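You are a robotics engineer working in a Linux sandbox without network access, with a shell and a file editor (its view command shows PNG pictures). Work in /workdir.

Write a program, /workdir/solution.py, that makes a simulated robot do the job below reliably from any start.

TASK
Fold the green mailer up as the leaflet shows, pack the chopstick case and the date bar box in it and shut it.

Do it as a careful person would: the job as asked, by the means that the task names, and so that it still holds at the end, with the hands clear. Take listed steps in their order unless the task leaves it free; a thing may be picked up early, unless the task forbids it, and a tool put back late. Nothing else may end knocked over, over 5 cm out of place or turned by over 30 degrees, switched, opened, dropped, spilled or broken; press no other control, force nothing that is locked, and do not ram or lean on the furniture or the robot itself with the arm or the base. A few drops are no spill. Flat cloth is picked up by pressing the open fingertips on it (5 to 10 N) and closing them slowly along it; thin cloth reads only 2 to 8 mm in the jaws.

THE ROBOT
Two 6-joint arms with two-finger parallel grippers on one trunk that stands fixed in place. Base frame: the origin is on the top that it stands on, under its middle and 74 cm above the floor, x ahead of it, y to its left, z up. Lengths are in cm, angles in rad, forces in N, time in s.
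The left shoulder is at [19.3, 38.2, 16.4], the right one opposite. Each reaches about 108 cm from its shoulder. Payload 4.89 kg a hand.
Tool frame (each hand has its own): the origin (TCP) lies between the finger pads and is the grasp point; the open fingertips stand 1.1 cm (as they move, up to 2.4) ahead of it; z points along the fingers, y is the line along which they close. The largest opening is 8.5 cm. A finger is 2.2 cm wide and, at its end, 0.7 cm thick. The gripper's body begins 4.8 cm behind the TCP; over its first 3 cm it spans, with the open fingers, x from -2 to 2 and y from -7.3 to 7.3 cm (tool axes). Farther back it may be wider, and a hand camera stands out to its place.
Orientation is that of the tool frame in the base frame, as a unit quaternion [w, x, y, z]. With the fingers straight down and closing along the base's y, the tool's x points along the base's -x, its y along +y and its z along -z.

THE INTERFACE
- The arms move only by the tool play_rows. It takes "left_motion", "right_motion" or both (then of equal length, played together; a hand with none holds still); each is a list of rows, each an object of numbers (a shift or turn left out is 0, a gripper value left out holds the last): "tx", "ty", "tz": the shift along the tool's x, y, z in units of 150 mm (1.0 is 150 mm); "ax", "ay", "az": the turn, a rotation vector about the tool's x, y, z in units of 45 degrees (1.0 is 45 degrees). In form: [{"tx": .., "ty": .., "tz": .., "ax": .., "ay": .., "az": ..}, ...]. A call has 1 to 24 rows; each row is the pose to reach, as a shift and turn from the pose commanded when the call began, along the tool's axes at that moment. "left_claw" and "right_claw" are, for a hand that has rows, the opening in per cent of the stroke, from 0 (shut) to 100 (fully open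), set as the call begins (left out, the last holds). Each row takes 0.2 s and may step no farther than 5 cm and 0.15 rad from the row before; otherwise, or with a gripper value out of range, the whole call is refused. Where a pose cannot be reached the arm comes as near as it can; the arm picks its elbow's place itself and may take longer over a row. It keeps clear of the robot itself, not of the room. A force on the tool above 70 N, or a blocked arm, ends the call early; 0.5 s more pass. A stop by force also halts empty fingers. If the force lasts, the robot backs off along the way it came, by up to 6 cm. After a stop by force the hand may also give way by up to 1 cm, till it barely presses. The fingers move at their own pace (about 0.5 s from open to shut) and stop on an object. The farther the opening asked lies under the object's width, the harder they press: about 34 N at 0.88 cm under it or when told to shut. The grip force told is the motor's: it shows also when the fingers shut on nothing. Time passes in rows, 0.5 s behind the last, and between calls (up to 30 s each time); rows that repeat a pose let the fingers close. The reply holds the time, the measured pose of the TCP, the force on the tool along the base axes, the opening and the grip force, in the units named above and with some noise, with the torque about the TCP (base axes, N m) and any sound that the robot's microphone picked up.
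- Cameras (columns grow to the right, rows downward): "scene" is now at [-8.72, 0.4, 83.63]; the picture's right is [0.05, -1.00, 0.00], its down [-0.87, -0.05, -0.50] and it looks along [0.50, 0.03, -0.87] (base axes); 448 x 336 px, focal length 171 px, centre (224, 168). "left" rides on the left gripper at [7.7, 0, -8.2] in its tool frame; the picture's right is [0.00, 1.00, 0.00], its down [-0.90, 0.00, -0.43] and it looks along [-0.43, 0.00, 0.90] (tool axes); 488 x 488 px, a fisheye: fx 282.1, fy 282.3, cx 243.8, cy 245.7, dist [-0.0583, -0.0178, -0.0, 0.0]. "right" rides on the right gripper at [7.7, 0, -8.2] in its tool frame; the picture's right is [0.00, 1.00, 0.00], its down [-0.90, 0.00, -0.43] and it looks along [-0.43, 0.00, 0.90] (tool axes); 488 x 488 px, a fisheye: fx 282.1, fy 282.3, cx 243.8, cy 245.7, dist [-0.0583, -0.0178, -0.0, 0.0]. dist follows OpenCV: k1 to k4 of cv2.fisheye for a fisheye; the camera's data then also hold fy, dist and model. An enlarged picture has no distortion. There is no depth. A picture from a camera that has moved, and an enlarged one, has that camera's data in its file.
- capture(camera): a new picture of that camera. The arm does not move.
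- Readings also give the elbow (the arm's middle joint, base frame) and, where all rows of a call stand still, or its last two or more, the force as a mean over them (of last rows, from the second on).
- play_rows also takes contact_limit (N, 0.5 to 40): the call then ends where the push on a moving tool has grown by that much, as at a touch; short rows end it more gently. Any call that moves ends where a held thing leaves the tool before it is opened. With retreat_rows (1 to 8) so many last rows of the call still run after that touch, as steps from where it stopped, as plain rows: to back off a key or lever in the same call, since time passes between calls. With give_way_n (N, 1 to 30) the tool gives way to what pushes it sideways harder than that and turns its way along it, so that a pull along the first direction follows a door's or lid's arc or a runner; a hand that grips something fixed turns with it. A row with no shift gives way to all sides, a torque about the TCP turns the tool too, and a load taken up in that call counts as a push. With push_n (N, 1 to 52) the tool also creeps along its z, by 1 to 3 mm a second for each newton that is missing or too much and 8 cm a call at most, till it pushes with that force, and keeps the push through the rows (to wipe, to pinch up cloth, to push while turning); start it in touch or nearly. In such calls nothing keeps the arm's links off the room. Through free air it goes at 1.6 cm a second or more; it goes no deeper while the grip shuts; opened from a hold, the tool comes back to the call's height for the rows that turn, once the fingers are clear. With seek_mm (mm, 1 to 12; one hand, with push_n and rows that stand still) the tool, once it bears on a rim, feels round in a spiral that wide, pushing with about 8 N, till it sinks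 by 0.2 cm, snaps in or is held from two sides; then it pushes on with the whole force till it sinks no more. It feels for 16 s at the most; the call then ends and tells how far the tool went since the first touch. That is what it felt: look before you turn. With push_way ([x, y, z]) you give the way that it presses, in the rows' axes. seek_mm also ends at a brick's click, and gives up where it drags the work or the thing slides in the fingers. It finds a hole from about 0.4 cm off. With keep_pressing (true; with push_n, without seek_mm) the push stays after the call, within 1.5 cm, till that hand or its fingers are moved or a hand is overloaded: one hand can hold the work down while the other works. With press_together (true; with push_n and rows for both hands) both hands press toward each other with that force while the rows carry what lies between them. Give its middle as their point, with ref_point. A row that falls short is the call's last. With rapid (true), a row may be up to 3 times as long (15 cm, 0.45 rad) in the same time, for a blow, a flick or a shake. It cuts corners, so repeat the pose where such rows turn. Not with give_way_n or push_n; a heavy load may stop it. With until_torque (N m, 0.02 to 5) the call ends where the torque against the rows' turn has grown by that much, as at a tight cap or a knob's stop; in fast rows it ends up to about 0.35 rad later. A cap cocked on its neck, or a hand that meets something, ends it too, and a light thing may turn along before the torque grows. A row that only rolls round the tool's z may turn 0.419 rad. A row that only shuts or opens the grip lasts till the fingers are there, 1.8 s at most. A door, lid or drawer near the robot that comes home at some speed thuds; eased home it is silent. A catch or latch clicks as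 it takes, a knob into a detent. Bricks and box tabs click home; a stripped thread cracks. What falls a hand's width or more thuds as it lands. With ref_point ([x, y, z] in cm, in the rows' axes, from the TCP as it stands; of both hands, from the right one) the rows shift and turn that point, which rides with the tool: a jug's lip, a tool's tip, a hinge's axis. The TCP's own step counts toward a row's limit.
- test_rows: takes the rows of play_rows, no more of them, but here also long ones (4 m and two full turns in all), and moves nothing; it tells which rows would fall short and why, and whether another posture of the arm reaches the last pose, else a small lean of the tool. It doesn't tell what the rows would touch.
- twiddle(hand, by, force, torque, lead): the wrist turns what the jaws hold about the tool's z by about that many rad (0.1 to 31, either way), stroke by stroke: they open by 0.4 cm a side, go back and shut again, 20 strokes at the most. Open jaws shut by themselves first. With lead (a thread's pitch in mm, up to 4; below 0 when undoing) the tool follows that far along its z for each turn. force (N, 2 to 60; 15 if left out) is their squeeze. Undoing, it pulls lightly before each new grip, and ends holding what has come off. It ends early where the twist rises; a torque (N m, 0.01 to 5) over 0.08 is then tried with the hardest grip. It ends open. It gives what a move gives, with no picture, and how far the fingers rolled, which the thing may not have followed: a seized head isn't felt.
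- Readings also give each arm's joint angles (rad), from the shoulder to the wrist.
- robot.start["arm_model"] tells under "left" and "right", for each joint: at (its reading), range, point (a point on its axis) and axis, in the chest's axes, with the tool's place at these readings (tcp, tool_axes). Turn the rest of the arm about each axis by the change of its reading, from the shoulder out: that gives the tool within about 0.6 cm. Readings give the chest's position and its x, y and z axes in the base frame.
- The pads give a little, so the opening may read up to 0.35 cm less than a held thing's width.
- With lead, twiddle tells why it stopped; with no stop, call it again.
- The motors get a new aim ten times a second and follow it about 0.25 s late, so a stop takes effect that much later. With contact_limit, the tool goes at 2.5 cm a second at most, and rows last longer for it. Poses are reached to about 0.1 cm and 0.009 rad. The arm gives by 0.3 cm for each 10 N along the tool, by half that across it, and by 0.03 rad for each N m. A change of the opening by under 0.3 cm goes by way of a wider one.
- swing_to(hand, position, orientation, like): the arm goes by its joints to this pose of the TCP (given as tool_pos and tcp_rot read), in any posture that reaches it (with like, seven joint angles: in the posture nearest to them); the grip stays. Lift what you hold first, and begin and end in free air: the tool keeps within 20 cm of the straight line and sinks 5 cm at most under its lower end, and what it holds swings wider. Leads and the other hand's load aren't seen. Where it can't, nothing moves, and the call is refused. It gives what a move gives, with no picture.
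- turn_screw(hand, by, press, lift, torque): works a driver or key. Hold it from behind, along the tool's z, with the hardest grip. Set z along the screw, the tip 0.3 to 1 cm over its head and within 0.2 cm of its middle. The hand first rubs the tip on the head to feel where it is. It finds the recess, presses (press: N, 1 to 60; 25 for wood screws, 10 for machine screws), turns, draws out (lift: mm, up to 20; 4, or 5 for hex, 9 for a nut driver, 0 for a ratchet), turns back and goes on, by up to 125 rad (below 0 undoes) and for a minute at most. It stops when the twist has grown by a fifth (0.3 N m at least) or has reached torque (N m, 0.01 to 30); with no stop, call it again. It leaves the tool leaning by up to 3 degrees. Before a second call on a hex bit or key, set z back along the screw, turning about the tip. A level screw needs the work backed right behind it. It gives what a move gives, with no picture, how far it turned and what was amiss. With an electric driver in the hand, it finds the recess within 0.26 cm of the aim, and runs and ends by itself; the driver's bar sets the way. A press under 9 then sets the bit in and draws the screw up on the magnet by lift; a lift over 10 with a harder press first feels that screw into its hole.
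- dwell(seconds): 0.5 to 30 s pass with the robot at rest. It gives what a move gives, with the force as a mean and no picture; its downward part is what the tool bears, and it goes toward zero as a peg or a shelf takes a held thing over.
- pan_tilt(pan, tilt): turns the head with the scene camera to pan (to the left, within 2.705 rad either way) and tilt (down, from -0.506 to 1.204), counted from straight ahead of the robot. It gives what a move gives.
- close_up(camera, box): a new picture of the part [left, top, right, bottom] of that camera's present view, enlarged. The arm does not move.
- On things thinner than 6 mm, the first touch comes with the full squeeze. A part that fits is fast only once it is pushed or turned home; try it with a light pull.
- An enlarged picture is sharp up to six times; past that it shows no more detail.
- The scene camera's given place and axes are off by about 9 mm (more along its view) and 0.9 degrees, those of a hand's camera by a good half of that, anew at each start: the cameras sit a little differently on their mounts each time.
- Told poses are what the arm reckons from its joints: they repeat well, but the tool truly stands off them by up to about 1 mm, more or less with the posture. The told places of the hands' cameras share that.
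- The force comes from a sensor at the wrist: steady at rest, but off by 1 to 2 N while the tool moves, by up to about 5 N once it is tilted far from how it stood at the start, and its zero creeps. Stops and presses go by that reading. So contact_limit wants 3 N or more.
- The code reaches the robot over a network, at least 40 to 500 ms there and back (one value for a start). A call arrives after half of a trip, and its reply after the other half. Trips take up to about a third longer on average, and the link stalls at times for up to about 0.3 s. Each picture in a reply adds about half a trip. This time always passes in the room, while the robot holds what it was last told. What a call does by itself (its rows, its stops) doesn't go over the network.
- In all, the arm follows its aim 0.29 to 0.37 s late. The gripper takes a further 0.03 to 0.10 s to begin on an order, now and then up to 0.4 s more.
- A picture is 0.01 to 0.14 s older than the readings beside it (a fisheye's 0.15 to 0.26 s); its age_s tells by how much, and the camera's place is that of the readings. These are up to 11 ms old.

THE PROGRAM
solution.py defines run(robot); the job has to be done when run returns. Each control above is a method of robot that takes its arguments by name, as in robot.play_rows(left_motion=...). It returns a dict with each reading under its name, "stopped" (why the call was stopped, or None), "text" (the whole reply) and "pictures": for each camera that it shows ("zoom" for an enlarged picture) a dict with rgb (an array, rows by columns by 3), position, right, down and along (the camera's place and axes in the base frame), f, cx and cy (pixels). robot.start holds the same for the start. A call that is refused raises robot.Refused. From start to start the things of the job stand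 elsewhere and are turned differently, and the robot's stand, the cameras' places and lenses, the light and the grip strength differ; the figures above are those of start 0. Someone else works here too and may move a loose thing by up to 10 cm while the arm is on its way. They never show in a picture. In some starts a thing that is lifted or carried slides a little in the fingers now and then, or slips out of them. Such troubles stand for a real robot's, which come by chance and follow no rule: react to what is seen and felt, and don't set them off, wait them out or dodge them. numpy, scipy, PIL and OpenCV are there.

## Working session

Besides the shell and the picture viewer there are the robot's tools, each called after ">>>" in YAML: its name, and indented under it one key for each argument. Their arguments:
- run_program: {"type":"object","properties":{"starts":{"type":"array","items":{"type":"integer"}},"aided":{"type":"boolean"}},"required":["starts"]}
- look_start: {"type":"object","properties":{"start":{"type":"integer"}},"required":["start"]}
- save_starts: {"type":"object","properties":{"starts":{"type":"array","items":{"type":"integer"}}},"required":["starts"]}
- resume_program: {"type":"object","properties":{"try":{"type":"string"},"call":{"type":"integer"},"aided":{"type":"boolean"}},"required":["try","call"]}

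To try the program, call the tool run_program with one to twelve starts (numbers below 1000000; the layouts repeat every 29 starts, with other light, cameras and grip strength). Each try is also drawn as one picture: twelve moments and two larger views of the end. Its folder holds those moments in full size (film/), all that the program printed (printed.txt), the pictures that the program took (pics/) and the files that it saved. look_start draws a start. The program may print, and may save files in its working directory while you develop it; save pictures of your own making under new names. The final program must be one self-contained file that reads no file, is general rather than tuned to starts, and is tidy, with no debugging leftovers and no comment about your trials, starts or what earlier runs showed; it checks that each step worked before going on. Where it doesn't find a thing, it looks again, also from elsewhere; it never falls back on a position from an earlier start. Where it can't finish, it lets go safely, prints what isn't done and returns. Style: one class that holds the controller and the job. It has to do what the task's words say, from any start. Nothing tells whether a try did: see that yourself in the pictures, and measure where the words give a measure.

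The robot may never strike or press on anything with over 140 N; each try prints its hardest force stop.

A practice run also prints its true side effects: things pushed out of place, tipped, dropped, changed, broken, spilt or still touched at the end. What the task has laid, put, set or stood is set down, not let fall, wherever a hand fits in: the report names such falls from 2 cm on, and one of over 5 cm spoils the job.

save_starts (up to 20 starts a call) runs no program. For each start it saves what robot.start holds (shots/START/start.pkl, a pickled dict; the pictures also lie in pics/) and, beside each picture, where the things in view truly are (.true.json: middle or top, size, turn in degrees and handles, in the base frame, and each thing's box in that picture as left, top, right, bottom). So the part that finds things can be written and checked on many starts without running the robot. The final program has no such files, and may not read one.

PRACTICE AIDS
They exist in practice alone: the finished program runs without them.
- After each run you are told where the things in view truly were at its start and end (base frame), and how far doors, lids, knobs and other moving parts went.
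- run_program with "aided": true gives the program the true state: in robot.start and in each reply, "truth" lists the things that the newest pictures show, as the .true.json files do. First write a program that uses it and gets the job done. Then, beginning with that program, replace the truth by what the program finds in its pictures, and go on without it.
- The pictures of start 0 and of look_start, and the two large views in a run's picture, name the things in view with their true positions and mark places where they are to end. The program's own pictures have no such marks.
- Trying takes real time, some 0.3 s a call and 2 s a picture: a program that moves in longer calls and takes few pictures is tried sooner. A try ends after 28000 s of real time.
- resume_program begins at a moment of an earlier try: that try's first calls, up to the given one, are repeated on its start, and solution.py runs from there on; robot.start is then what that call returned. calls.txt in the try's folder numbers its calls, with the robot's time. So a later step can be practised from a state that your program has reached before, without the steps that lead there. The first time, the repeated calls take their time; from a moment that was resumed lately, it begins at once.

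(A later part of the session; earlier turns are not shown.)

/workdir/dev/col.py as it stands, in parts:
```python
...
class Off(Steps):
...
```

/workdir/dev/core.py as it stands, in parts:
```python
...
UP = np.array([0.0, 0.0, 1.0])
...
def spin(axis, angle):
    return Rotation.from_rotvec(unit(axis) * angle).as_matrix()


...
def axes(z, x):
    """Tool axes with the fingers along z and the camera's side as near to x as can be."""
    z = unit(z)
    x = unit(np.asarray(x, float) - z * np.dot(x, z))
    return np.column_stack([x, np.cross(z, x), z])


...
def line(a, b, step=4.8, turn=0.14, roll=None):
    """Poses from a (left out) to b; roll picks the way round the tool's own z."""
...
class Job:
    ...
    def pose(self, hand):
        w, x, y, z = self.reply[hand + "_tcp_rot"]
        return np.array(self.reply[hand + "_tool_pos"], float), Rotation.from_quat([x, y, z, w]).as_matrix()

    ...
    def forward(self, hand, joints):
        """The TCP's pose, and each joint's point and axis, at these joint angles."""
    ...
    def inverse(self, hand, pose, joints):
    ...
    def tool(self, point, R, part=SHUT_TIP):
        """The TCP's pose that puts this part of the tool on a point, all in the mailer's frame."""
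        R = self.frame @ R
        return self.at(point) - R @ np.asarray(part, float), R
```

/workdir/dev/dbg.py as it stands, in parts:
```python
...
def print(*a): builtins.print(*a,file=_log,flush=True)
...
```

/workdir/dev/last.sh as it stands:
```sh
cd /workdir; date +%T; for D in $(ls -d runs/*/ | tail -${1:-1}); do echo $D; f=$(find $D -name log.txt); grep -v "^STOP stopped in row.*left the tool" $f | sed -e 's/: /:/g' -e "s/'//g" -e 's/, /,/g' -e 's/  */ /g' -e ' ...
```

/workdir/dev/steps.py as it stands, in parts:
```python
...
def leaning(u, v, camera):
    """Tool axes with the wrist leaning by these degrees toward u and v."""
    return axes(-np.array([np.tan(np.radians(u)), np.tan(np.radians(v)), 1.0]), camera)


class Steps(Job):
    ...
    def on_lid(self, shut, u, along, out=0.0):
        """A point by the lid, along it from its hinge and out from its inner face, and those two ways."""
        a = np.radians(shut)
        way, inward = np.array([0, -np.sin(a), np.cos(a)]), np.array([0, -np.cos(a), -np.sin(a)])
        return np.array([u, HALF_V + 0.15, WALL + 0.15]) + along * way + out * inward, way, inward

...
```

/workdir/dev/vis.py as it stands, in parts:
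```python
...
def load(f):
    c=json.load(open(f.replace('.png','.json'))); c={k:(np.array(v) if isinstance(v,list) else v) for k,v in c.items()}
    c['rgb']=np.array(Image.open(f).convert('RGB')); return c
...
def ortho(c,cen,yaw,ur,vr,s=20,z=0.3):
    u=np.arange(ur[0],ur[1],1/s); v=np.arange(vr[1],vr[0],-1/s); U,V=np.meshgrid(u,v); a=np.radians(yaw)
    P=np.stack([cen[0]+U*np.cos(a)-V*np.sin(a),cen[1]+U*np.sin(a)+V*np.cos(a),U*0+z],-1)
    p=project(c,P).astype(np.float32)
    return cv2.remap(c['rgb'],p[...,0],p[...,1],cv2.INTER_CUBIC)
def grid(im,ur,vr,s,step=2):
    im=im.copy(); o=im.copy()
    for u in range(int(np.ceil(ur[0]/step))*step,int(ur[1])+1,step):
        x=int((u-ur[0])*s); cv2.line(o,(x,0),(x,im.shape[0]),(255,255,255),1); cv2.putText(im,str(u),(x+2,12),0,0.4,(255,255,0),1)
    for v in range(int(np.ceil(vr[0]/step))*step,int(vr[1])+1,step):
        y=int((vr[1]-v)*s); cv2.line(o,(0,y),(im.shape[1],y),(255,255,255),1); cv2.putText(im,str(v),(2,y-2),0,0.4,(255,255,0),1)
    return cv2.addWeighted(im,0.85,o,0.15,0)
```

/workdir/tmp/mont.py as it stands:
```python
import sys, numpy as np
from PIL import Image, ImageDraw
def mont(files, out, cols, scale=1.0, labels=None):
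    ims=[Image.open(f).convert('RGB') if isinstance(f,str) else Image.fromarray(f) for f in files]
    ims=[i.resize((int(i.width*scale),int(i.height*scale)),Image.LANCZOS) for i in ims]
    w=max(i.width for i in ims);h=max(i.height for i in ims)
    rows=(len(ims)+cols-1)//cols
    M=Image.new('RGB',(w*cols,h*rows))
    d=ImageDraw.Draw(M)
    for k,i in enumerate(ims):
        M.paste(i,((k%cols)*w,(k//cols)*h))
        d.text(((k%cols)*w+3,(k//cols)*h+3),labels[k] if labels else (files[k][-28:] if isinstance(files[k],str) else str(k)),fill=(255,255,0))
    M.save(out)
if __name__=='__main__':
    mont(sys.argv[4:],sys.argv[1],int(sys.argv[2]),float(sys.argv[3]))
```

```bash
cd /workdir; bash dev/last.sh 1 200
```

```text
16:36:19
runs/033_start0/
 t=115 M ([29.9,0.0,0.2],90.0,0) {bw:65.7,fw:82.8}
 est [0. 0.] 0.0
 t=120 M ([29.9,0.0,0.2],90.0,0) {bw:65.7,fw:82.5}
outside r tip [-18.45 10.87 2.06] err [0.04 0.05 0.06] F [-1. 0.4 0.8] w 0.0
 t=122 M ([29.9,0.0,0.2],90.0,0) {bw:65.7,fw:82.4}
behind r tip [-15.28 8.57 1.3] err [-0.09 0.02 0.11] F [-6.9 1.9 3.3] w 0.0
 t=124 M ([29.9,0.0,0.2],90.0,0) {bw:73.9,fw:82.4,rlw:1.4}
ear 37 r tip [-14.82 4.71 1.34] err [-0. 0.02 0.06] F [-2. 1.5 0.2] w 0.0
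 t=126 M ([29.9,0.0,0.2],90.0,0) {bw:73.5,fw:82.4,rlw:1.3}
ear 86 r tip [-11.47 1.94 1.49] err [0.03 -0.07 0.1] F [-2. 1.4 0.] w 0.0
 t=127 M ([29.9,0.0,0.2],90.0,0) {fw:82.4}
ear 123 r tip [-8.54 2.25 2.08] err [-0.04 0.02 0.13] F [-1.3 0.6 -0.3] w 0.0
 t=129 M ([29.9,0.0,0.2],90.0,0) {bw:64.4,fw:82.4}
ear 160 r tip [-5.94 4.67 1.89] err [0.02 -0. 0.09] F [-1.6 -0.2 0.7] w 0.0
 t=130 M ([29.9,0.0,0.2],90.0,0) {bw:59.9,fw:82.4}
out r tip [-5.57 -0.07 9.13] err [-0.08 -0.07 0.13] F [-0.1 0.5 -0.5] w 0.0
 t=136 M ([29.9,-0.1,0.2],90.0,0) {bw:59.9,fw:82.4}
 t=155 M ([29.9,-0.1,0.2],90.0,0) {bw:61.1,fw:74.0,lfe:91.2,rlw:1.3}
 est [29.9 0.] 90.0
 t=186 M ([30.0,-0.1,0.2],90.0,0) {bw:60.9,fw:74.9,lfe:91.1,rfe:91.4,rlw:1.3}
pried off -0.02 l tip [22.17 -0.09 5.64] err [0.16 -0.09 0.2] F [8.2 0.1 8.2] w 0.0
pried off 0.14 l tip [15.05 -0.07 6.18] err [-0.02 -0.06 -0.08] F [2.5 1.2 0.] w 0.0
outer l tip [11.7 -1.1 6.29] err [-0.02 -0.09 -0.11] F [1.9 -0.4 0.3] w 0.0
 t=215 M ([30.0,0.0,0.2],90.0,0) {bw:61.0,fw:74.9,lbe:86.4,lfe:91.1,rbe:95.5,rfe:91.3,riw:83.4,rlw:1.2,row:88.5,rwt:10.5}
 t=219 M ([30.0,0.0,0.2],90.0,0) {bw:61.0,fw:74.9,lfe:91.1,rbe:89.8,rfe:91.3,riw:83.4,rlw:1.2,row:46.5,rwt:10.5}
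 t=233 M ([29.8,0.0,0.2],91.0,0) {bw:60.9,fw:81.6,lfe:91.1,rfe:91.3,riw:83.4,row:46.3,rwt:10.5}
 est [29.9 0.02] 90.0
 t=233 M ([29.8,0.0,0.2],91.0,0) {bw:60.9,fw:81.6,lfe:91.1,rfe:91.3,riw:83.4,row:46.3,rwt:10.5}
ear pinched r tip [-9.96 2.97 2.23] err [0.03 -0.02 0.02] F [0.89 -0.42 0.3] w 0.29
ear up r tip [-9.97 2.43 0.43] err [0.03 -0.18 0.74] F [-2.73 -1.45 22.1] w 0.29
 t=242 M ([29.5,0.1,0.2],92.0,0) {bw:87.9,fw:81.6,lfe:91.0,rfe:91.2,riw:83.4,row:45.9,rwt:10.5}
down l tip [8.33 2.7 3.62] err [0.03 -0.01 0.02] F [0.11 0.6 1.6] w 4.9
 t=254 M ([29.5,0.1,0.2],92.0,0) {bw:88.1,lbe:89.3,lfe:91.0,rfe:89.2,riw:120.3,rlw:1.2,row:88.1,rwt:14.7}
shut l tip [10. 2.67 3.58] err [-0.05 -0.02 -0.02] F [-3.13 -1.55 -3.] w 0.94
 t=259 M ([29.6,0.1,0.2],92.0,0) {bw:88.1,lbe:89.3,lfe:91.0,rfe:90.0,riw:123.1,rlw:1.2,row:90.5,rwt:56.3}
leant l tip [10.03 2.65 3.16] err [0.03 -0.05 0.06] F [-0.89 0.42 1.4] w 1.08
 t=264 M ([29.5,0.1,0.2],92.0,0) {bw:88.2,fw:82.7,lfe:91.0,rfe:90.0,riw:121.9,rlw:1.2,row:90.4,rwt:55.3}
pushed l tip [10.05 2.65 2.68] err [0.05 -0.05 0.18] F [1.02 1.38 9.5] w 1.04
 t=265 M ([29.5,0.1,0.2],92.0,0) {bw:88.2,fw:82.7,lfe:91.0,rfe:90.0,riw:120.7,rlw:1.2,row:90.4,rwt:57.4}
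pushed l tip [10.07 2.55 2.58] err [0.07 -0.13 0.6] F [1.42 1.08 19.7] w 1.01
 t=266 M ([29.5,0.1,0.2],92.0,0) {bw:88.2,fw:82.7,lfe:91.0,rfe:90.0,riw:119.5,rlw:1.2,row:90.4,rwt:59.2}
pushed l tip [10.06 2.47 2.37] err [0.05 -0.17 0.82] F [2.65 3.05 29.6] w 1.01
 t=268 M ([29.5,0.1,0.2],92.0,0) {bw:88.2,fw:83.0,lfe:91.0,rfe:89.7,riw:114.3,rlw:1.2,row:90.1,rwt:64.9}
pushed l tip [10.09 2.44 2.25] err [0.07 -0.19 1.12] F [2.09 5.36 38.4] w 1.01
 t=269 M ([29.5,0.1,0.2],92.0,0) {bw:88.2,fw:83.3,lfe:91.0,rfe:89.6,riw:106.5,rlw:1.2,row:90.1,rwt:72.8}
 !! heard click,click
pushed l tip [10.05 2.44 2.09] err [0.04 -0.18 1.35] F [4.31 6.23 54.1] w 1.04
 t=271 M ([29.6,0.1,0.2],92.0,0) {bw:88.1,fw:84.2,lfe:91.0,rfe:89.6,riw:92.8,rlw:1.2,row:90.0,rwt:87.6}
w l tip [9.88 2.38 2.03] err [-0.1 -0.23 1.3] F [2.62 6.76 52.1] w 1.44
 t=272 M ([29.6,0.1,0.2],92.0,0) {bw:88.2,fw:84.6,lfe:91.0,rfe:90.2,riw:90.2,rlw:1.2,row:90.4,rwt:90.0}
w l tip [10.11 2.42 2.03] err [0.09 -0.2 1.3] F [7.44 8.17 53.5] w 1.01
 t=274 M ([29.6,0.1,0.2],92.0,0) {bw:88.2,fw:84.9,lfe:91.0,rfe:89.6,riw:88.6,rlw:1.2,row:89.6,rwt:91.8}
w l tip [9.9 2.37 2.01] err [-0.08 -0.24 1.28] F [2.21 6.16 50.8] w 1.37
 t=276 M ([29.6,0.1,0.2],92.0,0) {bw:88.3,fw:85.0,lfe:91.0,rfe:90.7,riw:87.5,rlw:1.2,row:90.4,rwt:92.3}
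eased l tip [9.95 2.58 2.29] err [-0.04 -0.11 0.34] F [1.08 -1.22 19.3] w 1.37
 t=280 M ([29.6,0.1,0.2],92.0,0) {bw:88.1,fw:85.1,lfe:91.0,rfe:90.2,riw:87.4,rlw:1.2,row:90.2,rwt:92.4}
 est [29.8 0.] 91.0
pried off -0.04 r tip [-22.16 -0.02 5.58] err [-0.17 -0.03 0.14] F [-6.38 0.62 6.7] w 0.0
pried off 0.02 r tip [-15.11 0.04 6.26] err [-0.06 0.03 0.02] F [-3.15 1.41 2.5] w 0.0
outer r tip [-11.68 -1. 6.28] err [0.02 -0.01 -0.12] F [-0.68 0.62 -0.1] w 0.0
 t=310 M ([29.5,0.2,0.2],92.0,0) {bw:88.1,fw:85.1,liw:89.0,low:88.2,lwt:11.4,rfe:90.1,riw:87.4,rlw:1.1,row:90.4}
 t=314 M ([29.5,0.2,0.2],92.0,0) {bw:88.0,fw:85.1,liw:89.0,low:46.5,lwt:11.4,rfe:90.1,rlw:1.1,row:90.4}
down r tip [-8.23 2.67 3.6] err [0.07 -0.03 -0.] F [-0.72 -0.48 0.2] w 4.9
 t=326 M ([29.5,0.2,0.2],92.0,0) {bw:88.0,lfe:89.2,liw:121.1,low:87.1,lwt:14.7,rbe:90.0,rfe:90.0,riw:87.4,rlw:1.1,row:90.4,rwt:92.4}
shut r tip [-9.91 2.64 3.5] err [0.13 -0.08 -0.11] F [3.3 -0.02 -1.7] w 0.94
 t=332 M ([29.6,0.2,0.2],92.0,0) {bw:88.1,lfe:90.0,liw:123.1,low:90.5,lwt:56.1,rbe:89.8,rfe:90.2,riw:87.4,rlw:1.1,row:90.2,rwt:92.3}
leant r tip [-9.94 2.67 3.09] err [0.06 -0.03 -0.02] F [1.35 -1.35 -0.1] w 1.15
 t=336 M ([29.6,0.1,0.2],92.0,0) {bw:88.1,fw:85.5,lfe:90.0,liw:123.2,low:90.4,lwt:53.1,rfe:89.5,rlw:1.1,row:89.6}
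pushed r tip [-9.99 2.66 2.7] err [0.02 -0.05 0.19] F [-0.17 -2. 9.4] w 1.08
 t=337 M ([29.6,0.1,0.2],92.0,0) {bw:88.1,fw:85.5,lfe:90.0,liw:121.6,low:90.4,lwt:55.8,rfe:89.5,rlw:1.1,row:89.6}
pushed r tip [-10.01 2.57 2.54] err [0. -0.1 0.56] F [-1.69 0.36 21.6] w 1.04
 t=338 M ([29.6,0.1,0.2],92.0,0) {bw:88.1,fw:85.5,lfe:90.0,liw:119.3,low:90.4,lwt:59.1,rfe:89.5,rlw:1.1,row:89.6}
pushed r tip [-10.01 2.53 2.34] err [0. -0.12 0.78] F [-1.67 3.76 32.4] w 1.04
 t=340 M ([29.6,0.1,0.2],92.0,0) {bw:88.1,fw:85.5,lfe:89.6,liw:109.3,low:89.9,lwt:69.4,rfe:89.5,rlw:1.1,row:89.6}
pushed r tip [-10.01 2.44 2.24] err [0. -0.18 1.11] F [-3.22 5.32 42.3] w 1.04
 t=341 M ([29.6,0.1,0.2],92.0,0) {bw:88.1,fw:85.5,lfe:89.6,liw:109.2,low:89.9,lwt:69.5,rfe:89.5,rlw:1.1,row:89.6}
w r tip [-9.88 2.41 2.18] err [0.11 -0.19 1.06] F [-2.27 3.68 40.3] w 1.44
 t=342 M ([29.6,0.1,0.2],92.0,0) {bw:88.1,fw:85.5,lfe:90.0,liw:109.3,low:90.2,lwt:69.4,rfe:89.5,rlw:1.1,row:89.6}
w r tip [-10.06 2.38 2.16] err [-0.03 -0.23 1.04] F [-5.78 3.6 39.6] w 0.94
 t=344 M ([29.6,0.1,0.2],92.0,0) {bw:88.1,fw:85.5,lfe:89.6,liw:108.9,low:90.0,lwt:71.2,rfe:89.5,rlw:1.1,row:89.6}
 !! heard click,click
w r tip [-9.88 2.41 2.03] err [0.13 -0.21 0.9] F [-1.32 2.35 34.6] w 1.44
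 t=346 M ([29.6,0.1,0.2],92.0,0) {bw:88.1,fw:85.5,lfe:90.1,liw:89.5,low:90.4,rfe:89.5,rlw:1.1,row:89.6}
eased r tip [-9.94 2.5 2.2] err [0.06 -0.15 0.45] F [-0.87 -1.87 18.8] w 1.44
 t=363 M ([29.6,0.1,0.2],92.0,0) {bw:88.1,fw:85.5,lfe:89.5,low:89.6,rfe:89.5,rlw:1.1,row:89.6}
 est [29.6 0.12] 92.0
side held l tip [9.97 -2.13 4.19] err [-0.03 0.06 0.01] F [-0.19 0.31 1.2] w 0.97
flap pinched r tip [-3.9 6.81 20.98] err [0.11 -0.07 -0.06] F [-0.19 0.21 0.] w 0.29
flap over r tip [-3.86 5.14 19.05] err [0.12 -0.07 0.01] F [-1.71 -3.14 0.7] w 0.29
 t=379 M ([29.5,0.1,0.2],92.0,0) {bw:88.0,fw:85.5,lfe:89.5,low:89.6,lid:1.6,rfe:89.5,rlw:1.1,row:89.6,tf:99.7}
 t=387 M ([29.6,0.1,0.2],92.0,0) {bw:88.0,fw:85.5,lfe:89.5,low:89.6,lid:1.4,rfe:89.6,rlw:1.1,row:89.8,tf:55.3}
 t=390 M ([29.5,0.1,0.2],92.0,0) {bw:88.0,fw:85.5,lfe:89.5,low:89.6,lid:1.4,rfe:89.5,rlw:1.1,row:89.6,tf:55.2}
 est [29.6 0.1] 92.0
STOP stopped in row 18 (left hand):the arm was blocked (forearm on something outside); the commanded pose is now t
 ?? the left forearm leant on something,up to 22 N 
 ?? stops so far 1
FAILED a move was cut short
 l tip [15.89 5.25 24.04] err [0. 0. 0.] F [2.02 0.63 -0.3] w 3.56
 r tip [-3.84 -2.19 25.46] err [0. 0. 0.] F [-1.13 -0.86 0.] w 2.99
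 t=400 M ([29.5,0.1,0.2],92.0,0) {bw:88.0,fw:85.5,lfe:89.5,low:89.6,lid:1.4,rfe:89.5,rlw:1.1,row:89.6,tf:55.2}
241 400.2 s capture
```

```bash
cd /workdir; ls runs/033_start0/film; tail -12 runs/033_start0/calls.txt; python3 tmp/mont.py tmp/m.png 2 1.5 $(ls runs/033_start0/pics/*scene.png | tail -2)
```

```text
00_0s.png
01_37s.png
02_66s.png
03_110s.png
04_122s.png
05_136s.png
06_164s.png
07_223s.png
08_255s.png
09_350s.png
10_387s.png
11_400s.png
230 378.9 s capture
231 381.5 s dwell
232 383.8 s play_rows
233 384.7 s play_rows
234 387.0 s play_rows
235 387.1 s capture
236 388.1 s play_rows
237 390.3 s play_rows
238 390.4 s capture
239 395.2 s play_rows
240 400.1 s play_rows
241 400.2 s capture
```

View /workdir/tmp/m.png

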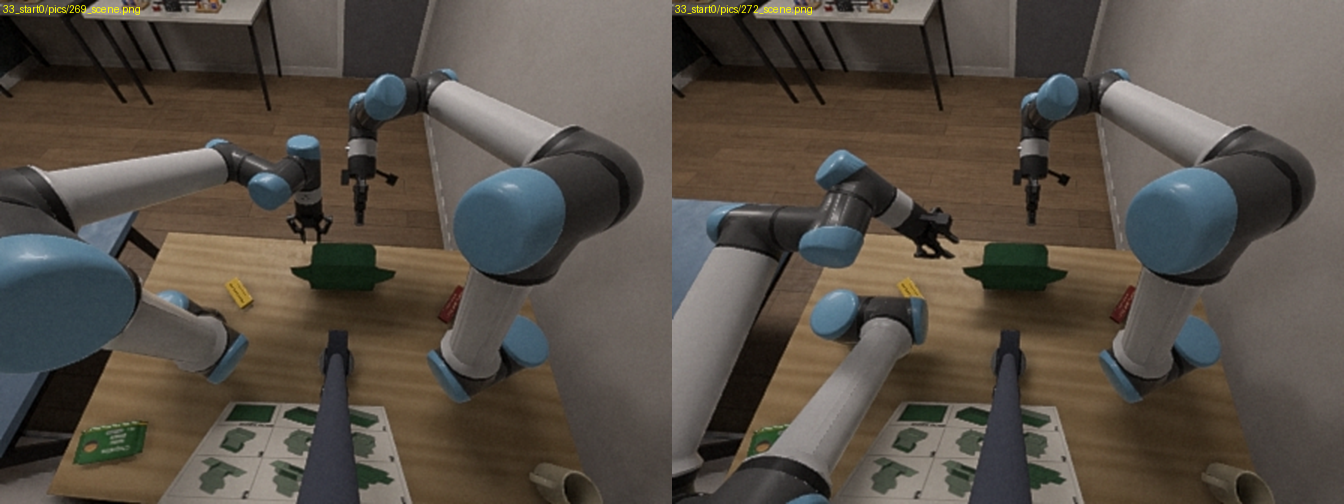

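```bash
cd /workdir; cat > tmp/e9.py <<'E'
exec(open('dev/col.py').read())
o=Off()
def el(hand,pose,place=(30,0,90)):
    Z=spin(UP,np.radians(place[2])); P=(Z@pose[0]+[*place[:2],0],Z@pose[1])
    q=np.array([0.4,0.1,0,2.0,2.1,1.571,0.4-1.571]); cur=o.forward(hand,q)[:2]
    for p in line(cur,P): q=o.inverse(hand,p,q)
    p,R,pts,ax=o.forward(hand,q); return np.round(pts[3]),np.round(pts[4]),np.round(np.degrees(q))
def pinch(side,turn,shut=0.0,back=0.0,tilt=32):
    root, way, inward = o.on_lid(shut, 9.2 * side, 7.8)
    t, lean = np.radians([turn, tilt])
    wing = side * U * np.cos(t) + inward * np.sin(t)
    R = axes(-way * np.cos(lean) - wing * np.sin(lean), -wing)
    return o.tool(root + 2.8 * wing - back * R[:, 2], R)
for b in (11,8,4,0): print(b,el('left',pinch(1,0,-1,b)))
print('ear',el('left',o.tool((15.3,8.5,1.3),leaning(27,-20,U))))
print('pry',el('left',o.tool((26,0,0),leaning(0,0,U))), el('left',o.tool((26,0,12),leaning(0,0,U))))
print('behind',el('left',o.tool((12.6,22.5,4.2),leaning(0,25,U)),(38.5,0,90)),el('left',o.tool((12.6,22.5,20),leaning(0,25,U)),(38.5,0,90)),el('left',o.tool((12.6,7,16),leaning(0,25,U)),(38.5,0,90)))
print('home',el('left',o.tool((36,-12,24),leaning(0,0,U))))
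import pickle
for k in range(29):
    s=pickle.load(open(f'shots/{k}/start.pkl','rb')); print(k,s['left_elbow'],s['right_elbow'],np.round(s['left_tool_pos']),np.round(s['right_tool_pos']))
E
python3 tmp/e9.py; python3 tmp/mont.py tmp/m.png 6 0.5 $(for k in 1 2 3 4 5 6 7 8 9 10 11 12 13 14 15 16 17 18 19 20 21 22 23 25; do ls shots/$k/pics/*scene.png; done)
```

```text
11 (array([-27.,  34.,  41.]), array([10., 42., 48.]), array([-12., -54.,   0., 135.,  74.,  59.,  76.]))
8 (array([-27.,  38.,  42.]), array([12., 42., 44.]), array([ -6., -52.,   0., 139.,  84.,  58.,  83.]))
4 (array([-26.,  42.,  45.]), array([13., 41., 40.]), array([  1., -48.,   0., 145.,  98.,  58.,  92.]))
0 (array([-22.,  45.,  48.]), array([15., 40., 36.]), array([  8., -42.,   0., 150., 114.,  58.,  99.]))
ear (array([-3., 42., 58.]), array([21., 40., 27.]), array([  4., -12.,   0., 154., 124.,  63., -86.]))
pry (array([-2., 42., 58.]), array([21., 40., 27.]), array([  6., -10.,   0., 154., 144.,  90., -84.])) (array([-15.,  43.,  54.]), array([21., 40., 39.]), array([  6., -29.,   0., 142., 112.,  90., -84.]))
behind (array([ 3., 47., 58.]), array([12., 27., 26.]), array([ 65.,  -8.,   0., 153., 156., 113., -27.])) (array([-4., 61., 53.]), array([12., 27., 42.]), array([ 65., -30.,   0., 136., 117., 113., -27.])) (array([-5., 50., 57.]), array([21., 28., 37.]), array([ 40., -18.,   0., 139., 140., 106., -53.]))
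home (array([-8., 38., 56.]), array([30., 46., 51.]), array([ -12.,  -20.,    0.,  119.,   98.,   90., -102.]))
0 [2.59, 27.78, 56.29] [12.2, -40.89, 58.39] [28. 71. 26.] [ 60. -25.  26.]
1 [13.21, 36.61, 57.9] [-10.8, -23.6, 50.89] [47. -0. 28.] [ 32. -50.  30.]
2 [-3.51, 34.3, 57.1] [6.59, -13.89, 48.29] [44. 53. 36.] [ 19. -63.  28.]
3 [14.99, 37.6, 57.71] [-3.21, -39.3, 57.8] [56.  7. 32.] [ 48. -37.  33.]
4 [-0.09, 39.9, 58.4] [14.5, -38.1, 57.91] [50. 38. 28.] [55. -9. 25.]
5 [17.99, 35.11, 56.6] [7.79, -16.91, 50.71] [56.  1. 32.] [ 18. -66.  32.]
6 [18.52, 34.92, 56.39] [8.61, -15.9, 49.82] [56.  2. 25.] [ 18. -65.  33.]
7 [-3.79, 35.41, 57.2] [-2.8, -39.09, 57.9] [45. 49. 27.] [ 47. -38.  23.]
8 [17.7, 37.78, 57.0] [3.49, -36.21, 58.4] [61. 12. 25.] [ 39. -73.  30.]
9 [6.79, 44.01, 58.9] [16.8, -32.38, 56.38] [22. 91. 25.] [47.  8. 25.]
10 [6.8, 42.91, 58.91] [14.71, -34.89, 57.4] [24. 91. 33.] [47.  4. 30.]
11 [10.51, 40.0, 58.6] [6.31, -13.4, 47.8] [54. 14. 30.] [ 20. -62.  29.]
12 [7.71, 44.41, 58.8] [14.0, -38.2, 58.0] [37. 85. 26.] [55. -9. 32.]
13 [-0.2, 34.08, 57.68] [10.91, -39.99, 58.61] [42. 62. 33.] [ 54. -16.  24.]
14 [15.7, 33.89, 56.99] [5.7, -30.61, 57.3] [47. -6. 27.] [ 23. -78.  31.]
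15 [13.31, 36.4, 57.89] [6.79, -44.1, 58.79] [47. -1. 29.] [ 21. -92.  27.]
16 [6.6, 41.29, 58.89] [-2.49, -33.39, 57.19] [55. 33. 24.] [ 42. -57.  36.]
17 [17.59, 35.6, 56.79] [7.38, -17.6, 51.2] [56.  3. 27.] [ 19. -67.  32.]
18 [17.01, 36.0, 57.01] [5.29, -31.5, 57.59] [56.  3. 34.] [ 24. -78.  26.]
19 [0.11, 33.01, 57.49] [10.9, -39.79, 58.6] [40. 65. 34.] [ 54. -14.  28.]
20 [7.29, 27.61, 56.4] [18.0, -35.3, 56.61] [18. 77. 31.] [56. -2. 27.]
21 [6.52, 28.21, 56.6] [11.89, -37.59, 58.3] [20. 77. 25.] [47. -1. 33.]
22 [12.33, 39.4, 58.4] [4.4, -41.32, 58.9] [54. 13. 24.] [ 53. -29.  27.]
23 [16.61, 32.5, 56.51] [6.81, -43.4, 58.89] [47. -8. 30.] [ 21. -92.  34.]
24 [7.2, 43.11, 58.89] [14.6, -37.91, 57.79] [35. 85. 30.] [56. -8. 28.]
25 [4.81, 35.62, 58.41] [14.69, -35.1, 57.41] [31. 78. 25.] [47.  3. 28.]
26 [5.39, 41.2, 58.91] [11.49, -39.6, 58.48] [56. 35. 33.] [ 55. -13.  30.]
27 [17.09, 35.99, 56.99] [1.21, -40.3, 58.62] [56.  4. 27.] [ 51. -37.  28.]
28 [7.79, 41.0, 58.9] [2.2, -41.1, 58.69] [53. 20. 25.] [ 52. -31.  30.]
```

View /workdir/tmp/m.png

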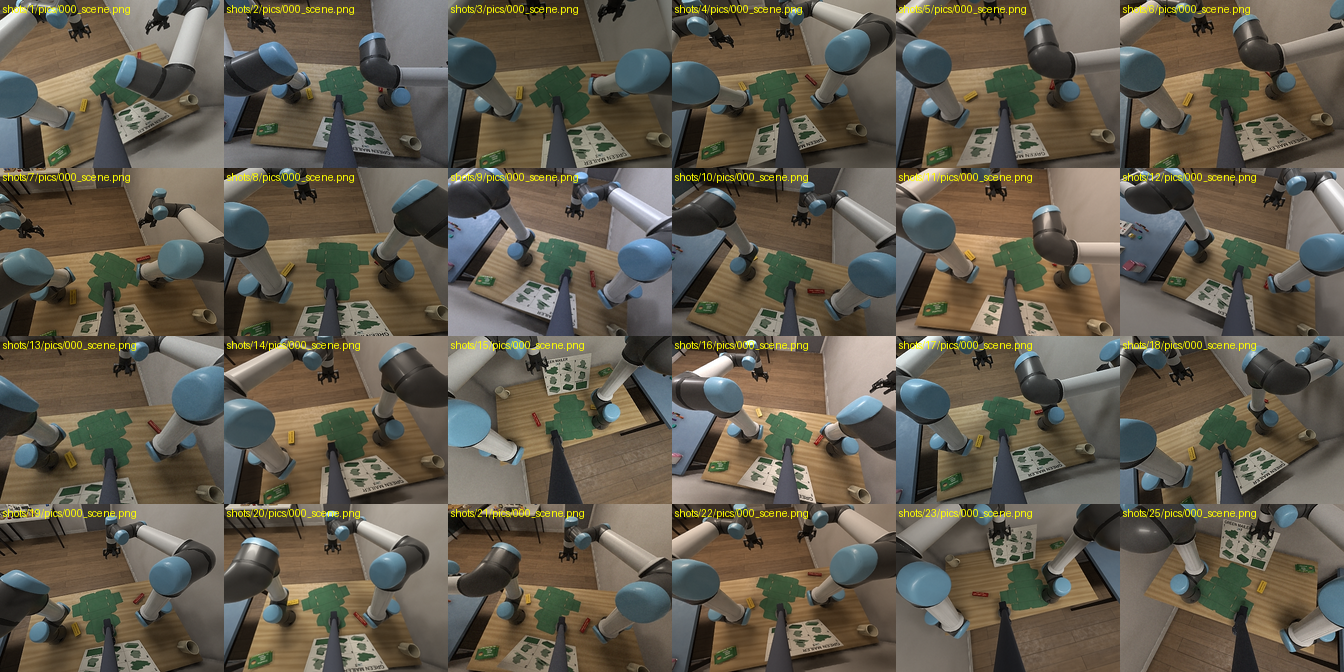

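```bash
cd /workdir; cat > tmp/e10.py <<'E'
import sys; sys.path.insert(0,'dev'); sys.path.insert(0,'tmp')
from vis import *; from mont import mont
ims=[];L=[]
for k in (0,1,3,7,8,14,18,20,27,15,23,25):
    c=load(f'shots/{k}/pics/000_scene.png'); ur=(-100,100); vr=(-50,70)
    im=ortho(c,(0,0),-90,ur,vr,2.2,0); ims.append(grid(im,ur,vr,2.2,20)); L.append('      #%d'%k)
mont(ims,'tmp/m.png',3,1,L)
E
python3 tmp/e10.py
```

```text
(no output)
```

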